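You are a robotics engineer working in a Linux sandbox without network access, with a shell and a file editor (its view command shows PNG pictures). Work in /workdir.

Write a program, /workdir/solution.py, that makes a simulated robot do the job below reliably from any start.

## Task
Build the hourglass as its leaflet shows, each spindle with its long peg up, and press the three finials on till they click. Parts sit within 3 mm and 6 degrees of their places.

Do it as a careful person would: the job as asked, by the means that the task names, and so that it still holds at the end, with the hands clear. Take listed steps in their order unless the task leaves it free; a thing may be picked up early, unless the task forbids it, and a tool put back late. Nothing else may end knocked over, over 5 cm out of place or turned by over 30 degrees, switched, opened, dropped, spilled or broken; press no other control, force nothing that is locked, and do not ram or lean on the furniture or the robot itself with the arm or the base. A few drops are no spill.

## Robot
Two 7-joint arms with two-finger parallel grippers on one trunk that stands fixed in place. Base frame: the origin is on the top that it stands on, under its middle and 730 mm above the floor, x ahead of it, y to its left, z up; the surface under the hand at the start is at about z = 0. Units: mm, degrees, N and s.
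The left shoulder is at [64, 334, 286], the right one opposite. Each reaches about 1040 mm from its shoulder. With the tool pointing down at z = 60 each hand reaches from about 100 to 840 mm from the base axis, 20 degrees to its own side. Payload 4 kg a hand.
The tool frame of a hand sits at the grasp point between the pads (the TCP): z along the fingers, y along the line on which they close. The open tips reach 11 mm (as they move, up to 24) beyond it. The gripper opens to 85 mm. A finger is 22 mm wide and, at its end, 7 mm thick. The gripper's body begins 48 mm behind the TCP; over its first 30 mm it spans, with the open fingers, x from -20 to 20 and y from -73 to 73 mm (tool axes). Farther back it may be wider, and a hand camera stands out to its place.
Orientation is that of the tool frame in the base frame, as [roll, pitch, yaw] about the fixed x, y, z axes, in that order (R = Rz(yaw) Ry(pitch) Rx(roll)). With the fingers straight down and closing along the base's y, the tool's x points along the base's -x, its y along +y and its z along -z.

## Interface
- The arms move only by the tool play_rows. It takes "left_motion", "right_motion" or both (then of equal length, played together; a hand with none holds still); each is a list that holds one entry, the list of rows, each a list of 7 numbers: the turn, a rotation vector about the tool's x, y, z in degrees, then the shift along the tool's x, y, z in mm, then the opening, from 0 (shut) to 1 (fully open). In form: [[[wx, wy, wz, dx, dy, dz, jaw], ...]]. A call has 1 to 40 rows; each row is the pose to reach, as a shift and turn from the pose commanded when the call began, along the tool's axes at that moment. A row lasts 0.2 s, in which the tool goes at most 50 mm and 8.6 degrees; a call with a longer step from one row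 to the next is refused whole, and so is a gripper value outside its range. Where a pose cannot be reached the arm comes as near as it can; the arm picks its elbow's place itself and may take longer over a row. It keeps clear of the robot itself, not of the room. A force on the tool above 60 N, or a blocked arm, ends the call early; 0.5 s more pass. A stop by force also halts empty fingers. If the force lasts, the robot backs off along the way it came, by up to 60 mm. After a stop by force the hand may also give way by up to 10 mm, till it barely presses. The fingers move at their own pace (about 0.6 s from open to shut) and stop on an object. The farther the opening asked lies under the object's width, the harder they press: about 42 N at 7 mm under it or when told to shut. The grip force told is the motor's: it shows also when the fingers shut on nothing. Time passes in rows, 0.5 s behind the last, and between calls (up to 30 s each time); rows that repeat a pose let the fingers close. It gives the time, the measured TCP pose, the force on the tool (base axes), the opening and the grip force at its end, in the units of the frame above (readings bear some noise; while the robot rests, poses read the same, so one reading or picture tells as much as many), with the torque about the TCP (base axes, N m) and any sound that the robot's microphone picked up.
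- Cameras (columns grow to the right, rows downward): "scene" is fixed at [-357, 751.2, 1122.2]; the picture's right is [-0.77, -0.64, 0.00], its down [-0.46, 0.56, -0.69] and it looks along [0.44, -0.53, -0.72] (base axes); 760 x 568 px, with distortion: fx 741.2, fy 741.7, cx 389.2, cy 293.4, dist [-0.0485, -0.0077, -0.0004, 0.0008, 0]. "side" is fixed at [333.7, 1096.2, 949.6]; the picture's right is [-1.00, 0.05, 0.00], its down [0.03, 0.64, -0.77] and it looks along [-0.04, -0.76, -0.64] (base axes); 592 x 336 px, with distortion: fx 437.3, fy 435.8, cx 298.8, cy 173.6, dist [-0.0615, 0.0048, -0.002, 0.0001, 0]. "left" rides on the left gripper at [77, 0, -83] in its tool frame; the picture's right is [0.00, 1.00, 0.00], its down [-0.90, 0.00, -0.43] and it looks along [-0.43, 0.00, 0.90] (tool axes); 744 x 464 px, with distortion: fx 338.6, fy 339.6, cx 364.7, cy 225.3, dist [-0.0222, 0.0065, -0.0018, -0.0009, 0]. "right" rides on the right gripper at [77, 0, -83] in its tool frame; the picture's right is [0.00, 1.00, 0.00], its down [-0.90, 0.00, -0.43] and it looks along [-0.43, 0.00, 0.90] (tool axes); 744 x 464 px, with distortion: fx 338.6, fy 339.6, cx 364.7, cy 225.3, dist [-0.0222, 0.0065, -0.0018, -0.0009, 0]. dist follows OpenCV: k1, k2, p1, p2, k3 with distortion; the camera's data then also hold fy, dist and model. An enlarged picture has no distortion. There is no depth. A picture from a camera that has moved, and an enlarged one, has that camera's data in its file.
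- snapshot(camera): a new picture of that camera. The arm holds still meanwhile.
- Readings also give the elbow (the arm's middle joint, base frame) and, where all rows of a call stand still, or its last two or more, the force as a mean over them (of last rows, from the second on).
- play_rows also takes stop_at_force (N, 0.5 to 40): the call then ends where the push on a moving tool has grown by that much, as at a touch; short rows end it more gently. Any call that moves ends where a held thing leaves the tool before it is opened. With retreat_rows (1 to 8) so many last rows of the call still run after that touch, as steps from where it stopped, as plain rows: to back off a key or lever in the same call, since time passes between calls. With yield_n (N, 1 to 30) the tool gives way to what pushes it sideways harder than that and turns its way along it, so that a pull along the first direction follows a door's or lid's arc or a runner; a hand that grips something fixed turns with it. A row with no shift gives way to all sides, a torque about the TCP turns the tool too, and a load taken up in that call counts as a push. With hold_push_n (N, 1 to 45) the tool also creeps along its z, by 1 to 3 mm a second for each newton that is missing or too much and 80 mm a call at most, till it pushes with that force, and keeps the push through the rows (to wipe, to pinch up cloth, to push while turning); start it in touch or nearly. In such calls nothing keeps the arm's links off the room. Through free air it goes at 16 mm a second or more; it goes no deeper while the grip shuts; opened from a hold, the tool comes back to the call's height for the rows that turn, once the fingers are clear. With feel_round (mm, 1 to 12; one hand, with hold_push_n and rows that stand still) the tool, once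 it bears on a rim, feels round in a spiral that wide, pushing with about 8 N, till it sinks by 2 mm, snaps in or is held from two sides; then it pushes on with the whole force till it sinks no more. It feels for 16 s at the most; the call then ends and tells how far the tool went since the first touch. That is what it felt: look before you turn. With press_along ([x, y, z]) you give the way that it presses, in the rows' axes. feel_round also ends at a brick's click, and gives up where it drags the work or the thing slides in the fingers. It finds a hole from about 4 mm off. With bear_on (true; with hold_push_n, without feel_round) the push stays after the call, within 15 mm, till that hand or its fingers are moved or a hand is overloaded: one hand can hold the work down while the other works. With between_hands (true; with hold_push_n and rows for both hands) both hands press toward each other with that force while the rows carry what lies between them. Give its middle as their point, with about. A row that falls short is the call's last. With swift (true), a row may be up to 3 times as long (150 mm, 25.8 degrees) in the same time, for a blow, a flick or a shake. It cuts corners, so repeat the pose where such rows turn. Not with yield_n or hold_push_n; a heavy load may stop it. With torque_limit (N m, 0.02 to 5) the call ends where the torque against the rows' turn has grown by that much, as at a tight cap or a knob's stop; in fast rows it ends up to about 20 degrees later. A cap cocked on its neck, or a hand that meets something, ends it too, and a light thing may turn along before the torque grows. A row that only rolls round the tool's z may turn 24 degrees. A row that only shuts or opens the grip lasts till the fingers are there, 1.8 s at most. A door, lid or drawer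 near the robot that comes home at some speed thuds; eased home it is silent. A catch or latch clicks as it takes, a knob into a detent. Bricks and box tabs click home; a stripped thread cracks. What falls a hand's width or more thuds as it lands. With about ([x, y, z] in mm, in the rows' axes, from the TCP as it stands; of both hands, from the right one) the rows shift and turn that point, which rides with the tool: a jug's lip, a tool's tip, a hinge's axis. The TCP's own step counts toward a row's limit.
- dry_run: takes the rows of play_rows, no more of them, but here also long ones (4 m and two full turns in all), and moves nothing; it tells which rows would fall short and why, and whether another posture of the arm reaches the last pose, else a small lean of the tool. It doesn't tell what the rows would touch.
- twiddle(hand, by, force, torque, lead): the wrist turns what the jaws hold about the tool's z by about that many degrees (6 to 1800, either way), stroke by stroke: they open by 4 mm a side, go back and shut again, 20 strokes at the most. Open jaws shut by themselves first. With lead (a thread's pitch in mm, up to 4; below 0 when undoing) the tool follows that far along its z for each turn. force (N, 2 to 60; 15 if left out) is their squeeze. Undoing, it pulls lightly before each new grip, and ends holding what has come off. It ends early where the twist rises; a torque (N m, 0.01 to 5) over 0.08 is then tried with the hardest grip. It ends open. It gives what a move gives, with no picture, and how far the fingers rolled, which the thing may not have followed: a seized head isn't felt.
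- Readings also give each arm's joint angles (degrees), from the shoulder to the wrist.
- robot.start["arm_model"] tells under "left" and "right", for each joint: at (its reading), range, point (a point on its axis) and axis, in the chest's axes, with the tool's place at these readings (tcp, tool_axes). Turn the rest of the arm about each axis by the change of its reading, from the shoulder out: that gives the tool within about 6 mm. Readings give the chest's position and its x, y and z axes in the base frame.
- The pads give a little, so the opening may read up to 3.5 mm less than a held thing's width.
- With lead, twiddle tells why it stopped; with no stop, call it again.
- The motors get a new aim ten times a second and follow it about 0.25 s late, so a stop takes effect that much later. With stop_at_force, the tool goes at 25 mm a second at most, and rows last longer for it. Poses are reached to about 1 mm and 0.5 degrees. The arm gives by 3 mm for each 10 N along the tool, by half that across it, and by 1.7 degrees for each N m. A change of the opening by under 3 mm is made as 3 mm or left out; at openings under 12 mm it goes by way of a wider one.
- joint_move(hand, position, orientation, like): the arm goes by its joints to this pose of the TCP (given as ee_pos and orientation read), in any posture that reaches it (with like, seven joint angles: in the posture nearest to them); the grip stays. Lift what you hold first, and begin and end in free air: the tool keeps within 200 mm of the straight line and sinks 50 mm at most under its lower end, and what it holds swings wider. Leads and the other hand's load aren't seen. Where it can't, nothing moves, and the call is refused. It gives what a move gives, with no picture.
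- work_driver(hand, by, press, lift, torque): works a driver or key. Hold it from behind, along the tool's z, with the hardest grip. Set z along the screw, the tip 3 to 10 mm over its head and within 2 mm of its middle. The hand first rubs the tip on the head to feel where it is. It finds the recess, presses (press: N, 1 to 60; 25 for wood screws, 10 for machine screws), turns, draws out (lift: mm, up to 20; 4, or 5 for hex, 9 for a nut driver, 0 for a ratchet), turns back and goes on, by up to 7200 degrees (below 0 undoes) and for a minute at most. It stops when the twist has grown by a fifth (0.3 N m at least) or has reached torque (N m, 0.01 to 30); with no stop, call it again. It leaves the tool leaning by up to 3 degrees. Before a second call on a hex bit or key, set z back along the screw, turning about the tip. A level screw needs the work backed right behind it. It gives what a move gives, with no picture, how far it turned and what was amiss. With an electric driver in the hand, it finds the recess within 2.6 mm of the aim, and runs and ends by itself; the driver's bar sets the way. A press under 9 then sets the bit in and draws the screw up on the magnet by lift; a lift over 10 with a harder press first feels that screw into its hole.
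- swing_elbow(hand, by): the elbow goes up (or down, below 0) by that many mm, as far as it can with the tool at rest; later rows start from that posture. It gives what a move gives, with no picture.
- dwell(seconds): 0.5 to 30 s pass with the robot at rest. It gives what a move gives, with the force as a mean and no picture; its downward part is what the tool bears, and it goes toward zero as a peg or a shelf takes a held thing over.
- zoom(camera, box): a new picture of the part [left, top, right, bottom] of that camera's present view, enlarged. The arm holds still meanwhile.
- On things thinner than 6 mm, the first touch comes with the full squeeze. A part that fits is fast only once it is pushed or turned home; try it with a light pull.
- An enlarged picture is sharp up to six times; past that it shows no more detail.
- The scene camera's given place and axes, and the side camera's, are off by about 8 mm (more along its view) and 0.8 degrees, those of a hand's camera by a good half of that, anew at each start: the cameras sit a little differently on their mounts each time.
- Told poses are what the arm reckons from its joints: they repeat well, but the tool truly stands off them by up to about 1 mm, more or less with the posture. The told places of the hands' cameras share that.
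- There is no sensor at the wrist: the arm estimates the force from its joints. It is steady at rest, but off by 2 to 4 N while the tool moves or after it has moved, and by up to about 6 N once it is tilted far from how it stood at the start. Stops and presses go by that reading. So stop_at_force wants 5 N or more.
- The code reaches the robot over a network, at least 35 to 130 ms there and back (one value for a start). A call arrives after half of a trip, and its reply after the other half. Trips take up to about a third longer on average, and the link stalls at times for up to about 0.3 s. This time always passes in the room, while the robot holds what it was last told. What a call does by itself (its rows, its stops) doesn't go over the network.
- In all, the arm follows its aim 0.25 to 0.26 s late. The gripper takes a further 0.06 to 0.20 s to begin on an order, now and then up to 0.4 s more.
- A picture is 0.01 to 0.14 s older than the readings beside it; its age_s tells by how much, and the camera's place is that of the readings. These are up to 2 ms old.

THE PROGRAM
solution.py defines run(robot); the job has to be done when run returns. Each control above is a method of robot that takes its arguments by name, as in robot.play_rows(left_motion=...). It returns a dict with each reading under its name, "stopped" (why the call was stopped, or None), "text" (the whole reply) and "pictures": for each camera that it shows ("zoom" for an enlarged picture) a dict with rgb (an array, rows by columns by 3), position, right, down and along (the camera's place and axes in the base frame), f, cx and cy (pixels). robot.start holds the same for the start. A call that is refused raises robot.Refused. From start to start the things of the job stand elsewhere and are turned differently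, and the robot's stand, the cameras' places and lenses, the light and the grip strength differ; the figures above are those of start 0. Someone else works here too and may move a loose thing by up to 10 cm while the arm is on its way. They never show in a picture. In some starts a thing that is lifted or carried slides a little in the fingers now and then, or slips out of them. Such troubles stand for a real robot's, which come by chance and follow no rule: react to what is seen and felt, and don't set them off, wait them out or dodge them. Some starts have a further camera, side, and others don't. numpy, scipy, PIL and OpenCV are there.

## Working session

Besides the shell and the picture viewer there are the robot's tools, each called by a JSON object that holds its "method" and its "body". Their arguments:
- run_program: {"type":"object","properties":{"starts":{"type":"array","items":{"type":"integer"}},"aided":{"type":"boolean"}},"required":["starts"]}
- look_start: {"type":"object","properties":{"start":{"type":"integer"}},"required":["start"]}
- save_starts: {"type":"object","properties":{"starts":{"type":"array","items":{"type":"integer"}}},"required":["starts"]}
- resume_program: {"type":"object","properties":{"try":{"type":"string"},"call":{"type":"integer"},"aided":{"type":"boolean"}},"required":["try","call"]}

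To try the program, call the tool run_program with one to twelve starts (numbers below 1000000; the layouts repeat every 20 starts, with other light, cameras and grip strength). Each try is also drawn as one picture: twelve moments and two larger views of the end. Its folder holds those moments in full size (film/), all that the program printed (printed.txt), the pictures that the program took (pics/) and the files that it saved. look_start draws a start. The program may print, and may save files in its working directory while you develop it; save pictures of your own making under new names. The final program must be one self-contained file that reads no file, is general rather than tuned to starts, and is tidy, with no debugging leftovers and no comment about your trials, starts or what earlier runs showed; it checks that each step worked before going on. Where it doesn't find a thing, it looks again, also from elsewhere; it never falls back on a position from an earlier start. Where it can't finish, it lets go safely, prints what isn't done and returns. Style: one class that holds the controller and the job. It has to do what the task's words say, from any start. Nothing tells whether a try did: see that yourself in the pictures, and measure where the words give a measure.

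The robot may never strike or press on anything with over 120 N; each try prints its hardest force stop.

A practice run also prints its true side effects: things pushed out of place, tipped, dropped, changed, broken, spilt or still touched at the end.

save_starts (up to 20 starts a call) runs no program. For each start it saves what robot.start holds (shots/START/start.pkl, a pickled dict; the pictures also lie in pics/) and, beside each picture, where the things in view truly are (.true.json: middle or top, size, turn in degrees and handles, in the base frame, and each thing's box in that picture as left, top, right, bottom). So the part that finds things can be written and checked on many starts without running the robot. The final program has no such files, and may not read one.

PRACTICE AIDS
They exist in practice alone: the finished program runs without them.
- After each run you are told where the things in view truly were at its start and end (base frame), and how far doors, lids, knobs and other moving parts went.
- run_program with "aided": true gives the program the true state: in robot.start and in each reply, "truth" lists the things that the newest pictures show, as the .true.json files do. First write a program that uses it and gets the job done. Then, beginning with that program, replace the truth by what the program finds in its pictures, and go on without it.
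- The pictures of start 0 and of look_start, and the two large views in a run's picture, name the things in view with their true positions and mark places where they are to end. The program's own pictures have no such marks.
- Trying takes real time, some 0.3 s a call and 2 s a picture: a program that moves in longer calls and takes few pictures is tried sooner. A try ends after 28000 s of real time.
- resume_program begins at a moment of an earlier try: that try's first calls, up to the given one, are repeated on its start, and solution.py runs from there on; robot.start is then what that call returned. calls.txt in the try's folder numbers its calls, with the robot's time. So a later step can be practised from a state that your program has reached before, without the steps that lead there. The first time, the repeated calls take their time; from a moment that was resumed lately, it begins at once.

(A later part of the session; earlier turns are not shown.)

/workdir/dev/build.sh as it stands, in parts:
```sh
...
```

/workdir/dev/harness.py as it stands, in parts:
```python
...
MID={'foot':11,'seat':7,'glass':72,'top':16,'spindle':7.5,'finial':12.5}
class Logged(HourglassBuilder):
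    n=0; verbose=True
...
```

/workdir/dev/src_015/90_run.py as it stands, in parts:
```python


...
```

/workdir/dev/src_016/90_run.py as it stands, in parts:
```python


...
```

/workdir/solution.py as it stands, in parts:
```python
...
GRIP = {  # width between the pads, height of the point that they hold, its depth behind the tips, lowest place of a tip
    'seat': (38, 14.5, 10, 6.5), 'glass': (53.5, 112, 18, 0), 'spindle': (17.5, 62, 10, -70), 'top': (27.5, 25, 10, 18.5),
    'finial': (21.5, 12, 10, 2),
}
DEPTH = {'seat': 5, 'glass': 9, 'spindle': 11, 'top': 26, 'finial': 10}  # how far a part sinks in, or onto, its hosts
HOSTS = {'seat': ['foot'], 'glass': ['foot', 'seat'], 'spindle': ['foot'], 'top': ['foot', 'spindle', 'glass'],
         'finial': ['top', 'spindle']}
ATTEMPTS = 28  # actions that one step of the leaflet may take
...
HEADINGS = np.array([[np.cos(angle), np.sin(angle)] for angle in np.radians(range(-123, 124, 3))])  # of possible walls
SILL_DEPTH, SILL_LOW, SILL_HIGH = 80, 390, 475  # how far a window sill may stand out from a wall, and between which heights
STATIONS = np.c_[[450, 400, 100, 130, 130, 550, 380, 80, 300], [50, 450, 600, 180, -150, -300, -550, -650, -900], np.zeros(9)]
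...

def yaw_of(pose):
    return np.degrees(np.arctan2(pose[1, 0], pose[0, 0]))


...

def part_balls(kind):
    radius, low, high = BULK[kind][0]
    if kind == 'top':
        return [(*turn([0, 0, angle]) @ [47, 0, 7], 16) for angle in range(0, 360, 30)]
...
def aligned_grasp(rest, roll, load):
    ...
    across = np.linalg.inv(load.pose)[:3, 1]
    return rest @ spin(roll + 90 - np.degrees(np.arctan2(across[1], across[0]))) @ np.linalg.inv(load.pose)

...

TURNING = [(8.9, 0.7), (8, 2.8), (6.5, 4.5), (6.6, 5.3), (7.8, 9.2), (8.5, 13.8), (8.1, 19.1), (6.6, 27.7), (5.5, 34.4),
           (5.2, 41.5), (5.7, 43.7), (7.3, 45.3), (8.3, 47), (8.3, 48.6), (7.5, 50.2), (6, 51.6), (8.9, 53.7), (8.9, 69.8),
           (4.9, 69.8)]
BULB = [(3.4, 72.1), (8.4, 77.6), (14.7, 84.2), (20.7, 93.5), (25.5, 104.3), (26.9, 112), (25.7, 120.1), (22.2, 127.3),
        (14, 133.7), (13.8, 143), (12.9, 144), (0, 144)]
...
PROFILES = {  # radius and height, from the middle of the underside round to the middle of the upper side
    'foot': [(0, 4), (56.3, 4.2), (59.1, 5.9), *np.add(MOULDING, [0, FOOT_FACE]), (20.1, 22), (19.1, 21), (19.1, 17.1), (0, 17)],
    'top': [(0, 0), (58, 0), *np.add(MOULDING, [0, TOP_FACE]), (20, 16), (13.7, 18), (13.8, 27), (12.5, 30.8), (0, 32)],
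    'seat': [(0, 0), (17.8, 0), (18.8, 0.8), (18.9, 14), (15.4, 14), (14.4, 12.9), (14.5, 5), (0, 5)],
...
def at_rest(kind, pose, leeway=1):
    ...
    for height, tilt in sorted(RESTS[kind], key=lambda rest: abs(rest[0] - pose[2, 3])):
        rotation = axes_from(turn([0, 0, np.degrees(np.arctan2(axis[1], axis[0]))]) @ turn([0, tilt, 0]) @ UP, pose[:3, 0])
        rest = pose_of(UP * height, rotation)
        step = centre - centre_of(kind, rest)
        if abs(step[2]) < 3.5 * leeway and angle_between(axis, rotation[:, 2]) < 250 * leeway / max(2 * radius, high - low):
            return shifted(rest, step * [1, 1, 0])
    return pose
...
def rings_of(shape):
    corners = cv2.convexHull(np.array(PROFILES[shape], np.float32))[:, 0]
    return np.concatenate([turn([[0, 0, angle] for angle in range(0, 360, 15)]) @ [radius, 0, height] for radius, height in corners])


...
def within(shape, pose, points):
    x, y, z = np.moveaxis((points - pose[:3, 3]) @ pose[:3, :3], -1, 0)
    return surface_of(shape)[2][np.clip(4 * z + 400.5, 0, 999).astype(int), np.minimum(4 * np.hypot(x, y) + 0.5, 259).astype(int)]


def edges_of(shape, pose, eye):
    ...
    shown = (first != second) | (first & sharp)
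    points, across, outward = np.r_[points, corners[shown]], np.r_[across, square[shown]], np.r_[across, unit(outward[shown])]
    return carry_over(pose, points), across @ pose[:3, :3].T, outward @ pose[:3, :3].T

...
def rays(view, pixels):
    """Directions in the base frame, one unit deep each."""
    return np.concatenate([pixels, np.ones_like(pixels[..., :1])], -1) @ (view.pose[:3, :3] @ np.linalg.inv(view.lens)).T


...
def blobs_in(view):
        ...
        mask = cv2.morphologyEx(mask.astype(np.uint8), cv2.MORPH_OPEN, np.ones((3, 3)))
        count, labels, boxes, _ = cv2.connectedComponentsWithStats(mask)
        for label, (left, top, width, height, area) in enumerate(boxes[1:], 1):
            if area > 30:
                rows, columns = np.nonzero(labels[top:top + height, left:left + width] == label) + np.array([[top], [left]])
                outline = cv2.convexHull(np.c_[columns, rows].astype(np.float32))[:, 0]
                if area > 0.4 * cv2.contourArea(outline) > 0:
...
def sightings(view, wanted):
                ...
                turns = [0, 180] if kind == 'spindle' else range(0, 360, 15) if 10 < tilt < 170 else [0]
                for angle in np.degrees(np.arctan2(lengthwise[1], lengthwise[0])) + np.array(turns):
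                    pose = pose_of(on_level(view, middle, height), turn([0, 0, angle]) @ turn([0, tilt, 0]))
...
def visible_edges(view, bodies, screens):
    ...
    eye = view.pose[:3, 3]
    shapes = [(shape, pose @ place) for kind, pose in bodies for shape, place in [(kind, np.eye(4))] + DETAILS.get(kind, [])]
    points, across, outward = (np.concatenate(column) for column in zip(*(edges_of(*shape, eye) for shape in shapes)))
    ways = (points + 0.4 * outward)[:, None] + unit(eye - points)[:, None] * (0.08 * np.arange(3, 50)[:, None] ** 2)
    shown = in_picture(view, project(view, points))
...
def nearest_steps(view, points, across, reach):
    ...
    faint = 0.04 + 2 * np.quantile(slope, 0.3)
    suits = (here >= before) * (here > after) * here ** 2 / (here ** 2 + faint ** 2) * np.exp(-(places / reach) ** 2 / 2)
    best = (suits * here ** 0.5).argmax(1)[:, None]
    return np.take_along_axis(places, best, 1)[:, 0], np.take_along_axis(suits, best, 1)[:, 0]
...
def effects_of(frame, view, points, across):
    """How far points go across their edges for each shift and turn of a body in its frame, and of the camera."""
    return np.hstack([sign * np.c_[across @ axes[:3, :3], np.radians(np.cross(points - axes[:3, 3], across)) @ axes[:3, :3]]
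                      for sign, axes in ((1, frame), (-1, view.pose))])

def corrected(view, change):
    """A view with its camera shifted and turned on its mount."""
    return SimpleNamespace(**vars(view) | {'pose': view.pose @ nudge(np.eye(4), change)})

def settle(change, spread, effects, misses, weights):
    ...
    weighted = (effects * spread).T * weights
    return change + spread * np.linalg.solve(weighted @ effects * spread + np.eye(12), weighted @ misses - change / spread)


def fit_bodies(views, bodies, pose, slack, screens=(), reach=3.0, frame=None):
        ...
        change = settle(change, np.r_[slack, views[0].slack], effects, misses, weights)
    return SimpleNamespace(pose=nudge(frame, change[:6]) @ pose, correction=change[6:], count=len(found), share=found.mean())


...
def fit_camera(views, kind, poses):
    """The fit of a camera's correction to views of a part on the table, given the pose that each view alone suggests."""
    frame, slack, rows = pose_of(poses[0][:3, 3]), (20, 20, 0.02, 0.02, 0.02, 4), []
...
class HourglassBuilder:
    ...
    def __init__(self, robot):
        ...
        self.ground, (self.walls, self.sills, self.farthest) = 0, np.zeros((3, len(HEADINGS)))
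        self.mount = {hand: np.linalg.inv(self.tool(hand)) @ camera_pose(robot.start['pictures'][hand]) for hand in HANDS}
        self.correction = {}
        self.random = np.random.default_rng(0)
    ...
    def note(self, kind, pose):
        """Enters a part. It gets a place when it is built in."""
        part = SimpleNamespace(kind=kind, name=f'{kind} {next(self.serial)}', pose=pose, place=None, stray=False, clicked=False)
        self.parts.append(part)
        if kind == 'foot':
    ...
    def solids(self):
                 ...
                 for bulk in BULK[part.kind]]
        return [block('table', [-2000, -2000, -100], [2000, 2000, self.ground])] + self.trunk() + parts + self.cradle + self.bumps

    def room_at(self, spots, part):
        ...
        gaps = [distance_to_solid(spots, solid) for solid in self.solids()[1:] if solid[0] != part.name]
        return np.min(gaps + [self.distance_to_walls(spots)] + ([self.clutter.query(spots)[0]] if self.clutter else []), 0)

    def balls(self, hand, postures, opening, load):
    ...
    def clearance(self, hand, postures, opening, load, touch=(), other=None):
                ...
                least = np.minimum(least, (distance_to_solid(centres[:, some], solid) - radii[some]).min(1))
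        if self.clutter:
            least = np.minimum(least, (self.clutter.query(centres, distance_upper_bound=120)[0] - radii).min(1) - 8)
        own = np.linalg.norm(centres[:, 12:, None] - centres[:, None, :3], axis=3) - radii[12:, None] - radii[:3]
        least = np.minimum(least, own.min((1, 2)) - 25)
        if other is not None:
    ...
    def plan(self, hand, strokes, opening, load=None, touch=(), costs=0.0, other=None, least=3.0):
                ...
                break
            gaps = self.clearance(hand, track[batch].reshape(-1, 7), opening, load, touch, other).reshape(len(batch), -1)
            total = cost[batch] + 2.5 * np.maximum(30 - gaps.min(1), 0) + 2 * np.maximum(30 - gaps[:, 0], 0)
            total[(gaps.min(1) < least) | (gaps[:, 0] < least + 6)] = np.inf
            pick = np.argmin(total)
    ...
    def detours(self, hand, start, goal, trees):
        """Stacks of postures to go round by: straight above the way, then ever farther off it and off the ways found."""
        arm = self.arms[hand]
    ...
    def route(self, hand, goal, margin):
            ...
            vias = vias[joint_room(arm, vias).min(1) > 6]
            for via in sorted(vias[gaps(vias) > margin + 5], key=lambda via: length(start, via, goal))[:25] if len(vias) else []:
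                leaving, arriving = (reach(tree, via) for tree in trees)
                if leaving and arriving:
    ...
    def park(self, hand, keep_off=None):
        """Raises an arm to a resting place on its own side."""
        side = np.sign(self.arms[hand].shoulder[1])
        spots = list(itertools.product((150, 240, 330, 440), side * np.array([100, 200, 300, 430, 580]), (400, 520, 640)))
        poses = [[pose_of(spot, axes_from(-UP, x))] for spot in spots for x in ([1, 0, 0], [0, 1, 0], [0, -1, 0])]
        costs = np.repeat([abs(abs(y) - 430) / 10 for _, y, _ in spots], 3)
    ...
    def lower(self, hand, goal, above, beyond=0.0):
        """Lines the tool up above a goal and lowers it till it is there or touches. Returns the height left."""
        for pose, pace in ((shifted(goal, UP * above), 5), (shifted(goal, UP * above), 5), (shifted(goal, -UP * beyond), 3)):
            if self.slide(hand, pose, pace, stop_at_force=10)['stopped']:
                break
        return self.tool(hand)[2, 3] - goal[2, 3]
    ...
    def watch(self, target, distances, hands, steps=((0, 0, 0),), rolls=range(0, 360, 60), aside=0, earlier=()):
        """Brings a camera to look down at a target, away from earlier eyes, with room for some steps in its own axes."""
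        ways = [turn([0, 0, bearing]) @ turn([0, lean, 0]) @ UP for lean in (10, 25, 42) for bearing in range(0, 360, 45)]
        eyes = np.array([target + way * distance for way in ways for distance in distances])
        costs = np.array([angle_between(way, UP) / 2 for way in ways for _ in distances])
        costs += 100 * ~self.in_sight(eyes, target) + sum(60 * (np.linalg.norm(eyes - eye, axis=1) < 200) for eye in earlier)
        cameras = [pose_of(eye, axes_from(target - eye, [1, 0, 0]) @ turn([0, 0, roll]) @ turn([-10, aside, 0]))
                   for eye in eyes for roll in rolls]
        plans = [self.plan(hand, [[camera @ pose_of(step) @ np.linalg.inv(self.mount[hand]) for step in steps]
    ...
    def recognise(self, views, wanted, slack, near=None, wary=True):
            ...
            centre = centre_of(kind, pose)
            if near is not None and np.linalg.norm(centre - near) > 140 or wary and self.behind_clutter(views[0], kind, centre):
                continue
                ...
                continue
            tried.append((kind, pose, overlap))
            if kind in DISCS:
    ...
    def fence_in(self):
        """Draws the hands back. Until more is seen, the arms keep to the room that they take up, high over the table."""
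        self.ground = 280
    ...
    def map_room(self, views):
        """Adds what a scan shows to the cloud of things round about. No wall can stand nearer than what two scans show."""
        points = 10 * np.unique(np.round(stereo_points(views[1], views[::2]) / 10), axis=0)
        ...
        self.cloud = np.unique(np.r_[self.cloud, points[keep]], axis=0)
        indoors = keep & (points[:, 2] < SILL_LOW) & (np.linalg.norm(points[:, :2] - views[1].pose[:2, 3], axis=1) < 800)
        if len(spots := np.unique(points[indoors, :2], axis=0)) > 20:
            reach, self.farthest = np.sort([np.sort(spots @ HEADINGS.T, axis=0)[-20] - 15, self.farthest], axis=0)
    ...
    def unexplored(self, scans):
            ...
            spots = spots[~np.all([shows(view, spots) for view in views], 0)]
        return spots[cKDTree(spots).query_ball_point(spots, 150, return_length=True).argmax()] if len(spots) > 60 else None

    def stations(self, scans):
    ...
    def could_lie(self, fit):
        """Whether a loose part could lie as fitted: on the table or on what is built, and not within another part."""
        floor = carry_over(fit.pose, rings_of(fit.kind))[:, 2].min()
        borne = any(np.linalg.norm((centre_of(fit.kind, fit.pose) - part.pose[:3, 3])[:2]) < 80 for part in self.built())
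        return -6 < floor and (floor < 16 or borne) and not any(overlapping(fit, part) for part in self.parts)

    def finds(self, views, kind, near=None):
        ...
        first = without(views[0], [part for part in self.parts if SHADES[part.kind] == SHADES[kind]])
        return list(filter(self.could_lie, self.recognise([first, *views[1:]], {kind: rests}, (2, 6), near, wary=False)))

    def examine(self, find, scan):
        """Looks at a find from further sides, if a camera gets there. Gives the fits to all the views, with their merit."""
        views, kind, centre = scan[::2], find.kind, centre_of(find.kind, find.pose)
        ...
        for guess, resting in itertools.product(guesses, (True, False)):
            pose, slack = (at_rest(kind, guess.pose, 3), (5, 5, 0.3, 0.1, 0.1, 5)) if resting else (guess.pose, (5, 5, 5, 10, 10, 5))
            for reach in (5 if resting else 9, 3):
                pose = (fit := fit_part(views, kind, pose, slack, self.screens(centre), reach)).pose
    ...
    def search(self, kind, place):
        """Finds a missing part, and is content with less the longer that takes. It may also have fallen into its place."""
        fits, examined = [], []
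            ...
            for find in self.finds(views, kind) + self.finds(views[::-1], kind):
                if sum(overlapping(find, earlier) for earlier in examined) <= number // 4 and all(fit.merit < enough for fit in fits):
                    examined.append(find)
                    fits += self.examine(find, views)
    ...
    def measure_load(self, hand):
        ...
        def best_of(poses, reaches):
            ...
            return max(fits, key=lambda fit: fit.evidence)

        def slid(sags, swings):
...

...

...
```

```bash
cd /workdir; export OMP_NUM_THREADS=1; python - <<'E'
import sys; sys.path.insert(0,'/workdir/dev'); from ed import *
# head
sub('10','''    'seat': (38, 14.5, 10, 6.5), 'glass': (53.5, 112, 18, 0), 'spindle': (17.5, 62, 10, -70), 'top': (27.5, 25, 10, 18.5),
    'finial': (21.5, 12, 10, 2),
''','''    'seat': (38, 14.5, 10, 6.5),
    'glass': (53.5, 112, 18, 0),
    'spindle': (17.5, 62, 10, -70),
    'top': (27.5, 25, 10, 18.5),
    'finial': (21.5, 12, 10, 2),
''')
between('10','SILL_DEPTH, SILL_LOW','\n\n# ----','''SILL_DEPTH = 80  # how far a window sill may stand out from a wall
SILL_LOW, SILL_HIGH = 390, 475  # and between which heights
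STATIONS = np.array([  # where the cameras aim, so that their views cover the table within the arms' reach
    [450, 50, 0], [400, 450, 0], [100, 600, 0], [130, 180, 0], [130, -150, 0],
    [550, -300, 0], [380, -550, 0], [80, -650, 0], [300, -900, 0]], float)
''')
sub('10','''def yaw_of(pose):
    return np.degrees(np.arctan2(pose[1, 0], pose[0, 0]))
''','''def bearing_of(vector):
    return np.degrees(np.arctan2(vector[1], vector[0]))
''')
sub('10','''    return rest @ spin(roll + 90 - np.degrees(np.arctan2(across[1], across[0]))) @ np.linalg.inv(load.pose)''','''    return rest @ spin(roll + 90 - bearing_of(across)) @ np.linalg.inv(load.pose)''')
sub('10','''def part_balls(kind):
''','''def part_balls(kind):
    """A part as balls in its own frame: x, y, z, radius."""
''')
# shapes
between('15','TURNING = [','BULB = [','''TURNING = [(8.9, 0.7), (8, 2.8), (6.5, 4.5), (6.6, 5.3), (7.8, 9.2), (8.5, 13.8), (8.1, 19.1), (6.6, 27.7), (5.5, 34.4),
           (5.2, 41.5), (5.7, 43.7), (7.3, 45.3), (8.3, 47), (8.3, 48.6), (7.5, 50.2), (6, 51.6), (8.9, 53.7),
           (8.9, 69.8), (4.9, 69.8)]
''')
sub('15','''(20.1, 22), (19.1, 21), (19.1, 17.1), (0, 17)],''','''(20.1, 22), (19.1, 21),
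             (19.1, 17.1), (0, 17)],''')
sub('15','''        rotation = axes_from(turn([0, 0, np.degrees(np.arctan2(axis[1], axis[0]))]) @ turn([0, tilt, 0]) @ UP, pose[:3, 0])
''','''        rotation = axes_from(turn([0, 0, bearing_of(axis)]) @ turn([0, tilt, 0]) @ UP, pose[:3, 0])
''')
sub('15','''        if abs(step[2]) < 3.5 * leeway and angle_between(axis, rotation[:, 2]) < 250 * leeway / max(2 * radius, high - low):
''','''        lean = angle_between(axis, rotation[:, 2]) * max(2 * radius, high - low)
        if abs(step[2]) < 3.5 * leeway and lean < 250 * leeway:
''')
sub('15','''    corners = cv2.convexHull(np.array(PROFILES[shape], np.float32))[:, 0]
    return np.concatenate([turn([[0, 0, angle] for angle in range(0, 360, 15)]) @ [radius, 0, height] for radius, height in corners])
''','''    """Points on the convex hull of a shape."""
    corners = cv2.convexHull(np.array(PROFILES[shape], np.float32))[:, 0]
    turns = turn([[0, 0, angle] for angle in range(0, 360, 15)])
    return np.concatenate([turns @ [radius, 0, height] for radius, height in corners])
''')
sub('15','''    return surface_of(shape)[2][np.clip(4 * z + 400.5, 0, 999).astype(int), np.minimum(4 * np.hypot(x, y) + 0.5, 259).astype(int)]
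''','''    rows, columns = np.clip(4 * z + 400.5, 0, 999), np.minimum(4 * np.hypot(x, y) + 0.5, 259)
    return surface_of(shape)[2][rows.astype(int), columns.astype(int)]
''')
sub('15','''    points, across, outward = np.r_[points, corners[shown]], np.r_[across, square[shown]], np.r_[across, unit(outward[shown])]
''','''    outward = np.r_[across, unit(outward[shown])]
    points, across = np.r_[points, corners[shown]], np.r_[across, square[shown]]
''')
# vision
sub('20','''    return np.concatenate([pixels, np.ones_like(pixels[..., :1])], -1) @ (view.pose[:3, :3] @ np.linalg.inv(view.lens)).T
''','''    pixels = np.concatenate([pixels, np.ones_like(pixels[..., :1])], -1)
    return pixels @ (view.pose[:3, :3] @ np.linalg.inv(view.lens)).T
''')
sub('20','''        count, labels, boxes, _ = cv2.connectedComponentsWithStats(mask)''','''        _, labels, boxes, _ = cv2.connectedComponentsWithStats(mask)''')
sub('20','''                rows, columns = np.nonzero(labels[top:top + height, left:left + width] == label) + np.array([[top], [left]])
''','''                patch = labels[top:top + height, left:left + width] == label
                rows, columns = np.nonzero(patch) + np.array([[top], [left]])
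''')
sub('20','''np.degrees(np.arctan2(lengthwise[1], lengthwise[0])) + np.array(turns)''','''bearing_of(lengthwise) + np.array(turns)''')
sub('22','''    shapes = [(shape, pose @ place) for kind, pose in bodies for shape, place in [(kind, np.eye(4))] + DETAILS.get(kind, [])]
''','''    shapes = [(shape, pose @ place) for kind, pose in bodies
              for shape, place in [(kind, np.eye(4))] + DETAILS.get(kind, [])]
''')
sub('22','''    suits = (here >= before) * (here > after) * here ** 2 / (here ** 2 + faint ** 2) * np.exp(-(places / reach) ** 2 / 2)
''','''    peaks = (here >= before) & (here > after)
    suits = peaks * here ** 2 / (here ** 2 + faint ** 2) * np.exp(-(places / reach) ** 2 / 2)
''')
between('22','    return np.hstack([sign * np.c_[across','\n\ndef corrected','''    def effects(axes):
        return np.c_[across @ axes[:3, :3], np.radians(np.cross(points - axes[:3, 3], across)) @ axes[:3, :3]]

    return np.hstack([effects(frame), -effects(view.pose)])
''')
sub('22','''    return change + spread * np.linalg.solve(weighted @ effects * spread + np.eye(12), weighted @ misses - change / spread)
''','''    normal = weighted @ effects * spread + np.eye(12)
    return change + spread * np.linalg.solve(normal, weighted @ misses - change / spread)
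''')
sub('22','''    return SimpleNamespace(pose=nudge(frame, change[:6]) @ pose, correction=change[6:], count=len(found), share=found.mean())
''','''    pose = nudge(frame, change[:6]) @ pose
    return SimpleNamespace(pose=pose, correction=change[6:], count=len(found), share=found.mean())
''')
sub('22','''"""The fit of a camera's correction to views of a part on the table, given the pose that each view alone suggests."""''','''"""The fit of a camera's correction to views of a part on the table, given the pose that each view suggests."""''')
# motion
sub('30','''        self.mount = {hand: np.linalg.inv(self.tool(hand)) @ camera_pose(robot.start['pictures'][hand]) for hand in HANDS}
''','''        pictures = robot.start['pictures']
        self.mount = {hand: np.linalg.inv(self.tool(hand)) @ camera_pose(pictures[hand]) for hand in HANDS}
''')
sub('30','''        part = SimpleNamespace(kind=kind, name=f'{kind} {next(self.serial)}', pose=pose, place=None, stray=False, clicked=False)
''','''        name = f'{kind} {next(self.serial)}'
        part = SimpleNamespace(kind=kind, name=name, pose=pose, place=None, stray=False, clicked=False)
''')
sub('30','''        return [block('table', [-2000, -2000, -100], [2000, 2000, self.ground])] + self.trunk() + parts + self.cradle + self.bumps
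''','''        table = block('table', [-2000, -2000, -100], [2000, 2000, self.ground])
        return [table] + self.trunk() + parts + self.cradle + self.bumps
''')
sub('30','''        return np.min(gaps + [self.distance_to_walls(spots)] + ([self.clutter.query(spots)[0]] if self.clutter else []), 0)
''','''        if self.clutter:
            gaps.append(self.clutter.query(spots)[0])
        return np.min(gaps + [self.distance_to_walls(spots)], 0)
''')
sub('30','''            gaps = self.clearance(hand, track[batch].reshape(-1, 7), opening, load, touch, other).reshape(len(batch), -1)
''','''            gaps = self.clearance(hand, track[batch].reshape(-1, 7), opening, load, touch, other)
            gaps = gaps.reshape(len(batch), -1)
''')
sub('30','''"""Stacks of postures to go round by: straight above the way, then ever farther off it and off the ways found."""''','''"""Stacks of postures to go round by: right above the way, then ever farther off it and off the ways found."""''')
sub('30','''            for via in sorted(vias[gaps(vias) > margin + 5], key=lambda via: length(start, via, goal))[:25] if len(vias) else []:
''','''            vias = vias[gaps(vias) > margin + 5] if len(vias) else vias
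            for via in sorted(vias, key=lambda via: length(start, via, goal))[:25]:
''')
sub('30','''        side = np.sign(self.arms[hand].shoulder[1])
        spots = list(itertools.product((150, 240, 330, 440), side * np.array([100, 200, 300, 430, 580]), (400, 520, 640)))
''','''        sideways = np.sign(self.arms[hand].shoulder[1]) * np.array([100, 200, 300, 430, 580])
        spots = list(itertools.product((150, 240, 330, 440), sideways, (400, 520, 640)))
''')
sub('30','''        for pose, pace in ((shifted(goal, UP * above), 5), (shifted(goal, UP * above), 5), (shifted(goal, -UP * beyond), 3)):
            if self.slide(hand, pose, pace, stop_at_force=10)['stopped']:
''','''        for height, pace in ((above, 5), (above, 5), (-beyond, 3)):
            if self.slide(hand, shifted(goal, UP * height), pace, stop_at_force=10)['stopped']:
''')
# look
sub('40','''"""Brings a camera to look down at a target, away from earlier eyes, with room for some steps in its own axes."""''','''"""Brings a camera to look down at a target, away from earlier eyes, with room for steps in its own axes."""''')
sub('40','''        ways = [turn([0, 0, bearing]) @ turn([0, lean, 0]) @ UP for lean in (10, 25, 42) for bearing in range(0, 360, 45)]
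''','''        ways = [turn([0, 0, angle]) @ turn([0, lean, 0]) @ UP for lean in (10, 25, 42) for angle in range(0, 360, 45)]
''')
sub('40','''        costs += 100 * ~self.in_sight(eyes, target) + sum(60 * (np.linalg.norm(eyes - eye, axis=1) < 200) for eye in earlier)
''','''        costs += 100 * ~self.in_sight(eyes, target)
        costs += sum(60 * (np.linalg.norm(eyes - eye, axis=1) < 200) for eye in earlier)
''')
between('40','            if near is not None and np.linalg.norm(centre - near) > 140','            tried.append(','''            if near is not None and np.linalg.norm(centre - near) > 140:
                continue
            if wary and self.behind_clutter(views[0], kind, centre):
                continue
            rivals = [rival for rival in tried if np.linalg.norm(centre_of(*rival[:2]) - centre) < 30]
            outdone = len(rivals) > 7 or any(overlap < earlier - 0.15 for _, _, earlier in rivals)
            if outdone or any(other == kind and abs(place[2, 3] - pose[2, 3]) < 1
                              and angle_between(place[:3, 2], pose[:3, 2]) < 25 for other, place, _ in rivals):
                continue
''')
sub('40','''"""Draws the hands back. Until more is seen, the arms keep to the room that they take up, high over the table."""''','''"""Draws the hands back. Till more is seen, the arms keep to the room that they take up, high over the table."""''')
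sub('40','''"""Adds what a scan shows to the cloud of things round about. No wall can stand nearer than what two scans show."""''','''"""Adds what a scan shows to the cloud of things round about. No wall stands nearer than what two scans show."""''')
sub('40','''        indoors = keep & (points[:, 2] < SILL_LOW) & (np.linalg.norm(points[:, :2] - views[1].pose[:2, 3], axis=1) < 800)
''','''        ranges = np.linalg.norm(points[:, :2] - views[1].pose[:2, 3], axis=1)
        indoors = keep & (points[:, 2] < SILL_LOW) & (ranges < 800)
''')
sub('40','''        return spots[cKDTree(spots).query_ball_point(spots, 150, return_length=True).argmax()] if len(spots) > 60 else None
''','''        if len(spots) <= 60:
            return None
        return spots[cKDTree(spots).query_ball_point(spots, 150, return_length=True).argmax()]
''')
sub('40','''        floor = carry_over(fit.pose, rings_of(fit.kind))[:, 2].min()
        borne = any(np.linalg.norm((centre_of(fit.kind, fit.pose) - part.pose[:3, 3])[:2]) < 80 for part in self.built())
''','''        floor, centre = carry_over(fit.pose, rings_of(fit.kind))[:, 2].min(), centre_of(fit.kind, fit.pose)
        borne = any(np.linalg.norm(centre[:2] - part.pose[:2, 3]) < 80 for part in self.built())
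''')
sub('40','''        return list(filter(self.could_lie, self.recognise([first, *views[1:]], {kind: rests}, (2, 6), near, wary=False)))
''','''        fits = self.recognise([first, *views[1:]], {kind: rests}, (2, 6), near, wary=False)
        return list(filter(self.could_lie, fits))
''')
sub('40','''"""Looks at a find from further sides, if a camera gets there. Gives the fits to all the views, with their merit."""''','''"""Looks at a find from further sides, if a camera gets there. Gives the fits to all views, with their merit."""''')
sub('40','''            pose, slack = (at_rest(kind, guess.pose, 3), (5, 5, 0.3, 0.1, 0.1, 5)) if resting else (guess.pose, (5, 5, 5, 10, 10, 5))
''','''            pose = at_rest(kind, guess.pose, 3) if resting else guess.pose
            slack = (5, 5, 0.3, 0.1, 0.1, 5) if resting else (5, 5, 5, 10, 10, 5)
''')
sub('40','''"""Finds a missing part, and is content with less the longer that takes. It may also have fallen into its place."""''','''"""Finds a missing part, content with less the longer that takes. It may also have fallen into its place."""''')
sub('40','''                if sum(overlapping(find, earlier) for earlier in examined) <= number // 4 and all(fit.merit < enough for fit in fits):
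''','''                repeats = sum(overlapping(find, earlier) for earlier in examined)
                if repeats <= number // 4 and all(fit.merit < enough for fit in fits):
''')
sub('40','''            fits = (fit_part(views, load.kind, pose, slack, reach=reach, frame=pads) for pose in poses for reach in reaches)
''','''            fits = (fit_part(views, load.kind, pose, slack, reach=reach, frame=pads)
                    for pose, reach in itertools.product(poses, reaches))
''')
# job
sub('50','''        width, upright = GRIP[part.kind][0], abs(part.pose[2, 2]) > 0.95
        pose = part.pose if upright or part.kind == 'top' else aligned(part.kind, part.pose, pose_of(rotation=turn([0, -90, 0])))
''','''        width, pose = GRIP[part.kind][0], part.pose
        if abs(pose[2, 2]) <= 0.95 and part.kind != 'top':
            pose = aligned(part.kind, pose, pose_of(rotation=turn([0, -90, 0])))
''')
sub('50','''        touch = ['table', 'cradle', part.name] + [other.name for other in self.built() if other.kind in DISCS and floor > 10]
        return self.plan(hand, strokes, width + 18, touch=touch, costs=costs)
''','''        bearers = [other.name for other in self.built() if other.kind in DISCS and floor > 10]
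        return self.plan(hand, strokes, width + 18, touch=['table', 'cradle', part.name, *bearers], costs=costs)
''')
sub('50','''        strokes = []
        for tool in tools:
            aside = 25 * outward if load.kind == 'spindle' else -tool[:3, 0] * [1, 1, 0] * {'top': 45, 'finial': 15}.get(load.kind, 0)
''','''        strokes, back = [], {'top': 45, 'finial': 15}.get(load.kind, 0)
        for tool in tools:
            aside = 25 * outward if load.kind == 'spindle' else -tool[:3, 0] * [1, 1, 0] * back
''')
sub('50','''"""The plan to take one of these parts, with the hand and the grasp that lead best to its place, and that part."""''','''"""The plan to take one of these parts with the hand and grasp that lead best to its place, and that part."""''')
sub('50','''            start = np.r_[centre[:2], 0] + way * (((outline - centre) @ way).min() - 18)
            for quarter, tilt in itertools.product((90, 270, 0, 180), (0, 20, -20, 40, -40)) if room.min() > room[0] - 2 else []:
''','''            if room.min() <= room[0] - 2:
                continue
            start = np.r_[centre[:2], 0] + way * (((outline - centre) @ way).min() - 18)
            for quarter, tilt in itertools.product((90, 270, 0, 180), (0, 20, -20, 40, -40)):
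''')
sub('50','''    def take(self, plan, part):
''','''    def take(self, plan, part):
        """Measures a part from above, grips it and lifts it."""
''')
between('50','''        spots = [np.array(spot, float) for spot in itertools.product((250''','''                poses = [pose_of(spot, axes_from(axis, UP))''','''        spots = np.array(list(itertools.product((250, 330, 410), range(-240, 241, 120), (130, 230, 330))), float)
        dislike = np.abs(spots - [350, 0, 0]) @ [1, 1, 3] + np.linalg.norm(spots - foot, axis=1) / 2
        for spot in spots[np.argsort(dislike)]:
            for axis in ([0, side, 1], [0, side, 1.7], [-0.7, side, 1.3], [0.7, side, 1.3]):
''')
between('50','''                    across = giving.poses[0][:3, 2]''','''                    centres, radii, _ = self.balls(giver''','''                    along, across = pose[:3, 2], np.cross(giving.poses[0][:3, 2], pose[:3, 2])
                    goals = [pose_of(pose[:3, 3], axes_from(along, across * way)) @ grasp for way in (1, -1)]
                    strokes = [[shifted(goal, along * back) for back in (70, 35, 0)] for goal in goals]
''')
sub('/workdir/dev/harness.py','''class Logged(''','''def yaw_of(pose): return bearing_of(pose[:3,0])
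class Logged(''')
E
dev/build.sh; awk 'length>120 {print FNR": "length": "$0}' solution.py; python dev/reg.py plan > /tmp/p1.txt 2>&1 & python dev/reg.py vis > /tmp/v1.txt 2>&1; wait; diff /tmp/p0.txt /tmp/p1.txt; diff /tmp/v0.txt /tmp/v1.txt; echo compared; cat /tmp/p1.txt
```

```text
compared
3 [] 214 92abaea8 6be1eec4 5
6 [] 166 8522af04 ded650e1 7
11 [] 186 1de83278 ba66be77 7
['dff71505', '4ebc603c']
```

```bash
cd /workdir; rm -rf dev/src_021; cp -r src dev/src_021; dev/build.sh src/90_run.py; python -c "import solution; print(solution.run)"; wc -l solution.py; awk 'length>120' solution.py | wc -l; grep -n -i -E "open\(|pickle|truth|debug|TODO|print\(" solution.py; md5sum solution.py; tail -15 solution.py
```

```text
<function run at 0x7fc3ce0a2ca0>
1730 solution.py
0
1699:                print(f'Setback: {setback}.')
1720:        print('Not done: ' + ', '.join(self.undone()) + '.' if self.undone() else 'The hourglass is built.')
1728:        print(f'Giving up: {trouble}.')
c7e282c51c65b48b36f9fd1210d61b6a  solution.py
        """Sets down what is still held, takes the hands away and tells how the job stands."""
        for hand in HANDS:
            self.persist(5, lambda: not self.load[hand], self.set_down, hand)
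            self.persist(3, lambda: self.tool(hand)[2, 3] > 350, self.park, hand)
        print('Not done: ' + ', '.join(self.undone()) + '.' if self.undone() else 'The hourglass is built.')


def run(robot):
    builder = HourglassBuilder(robot)
    try:
        builder.build()
    except (RuntimeError, ValueError, robot.Refused) as trouble:
        print(f'Giving up: {trouble}.')
    finally:
        builder.finish()
```

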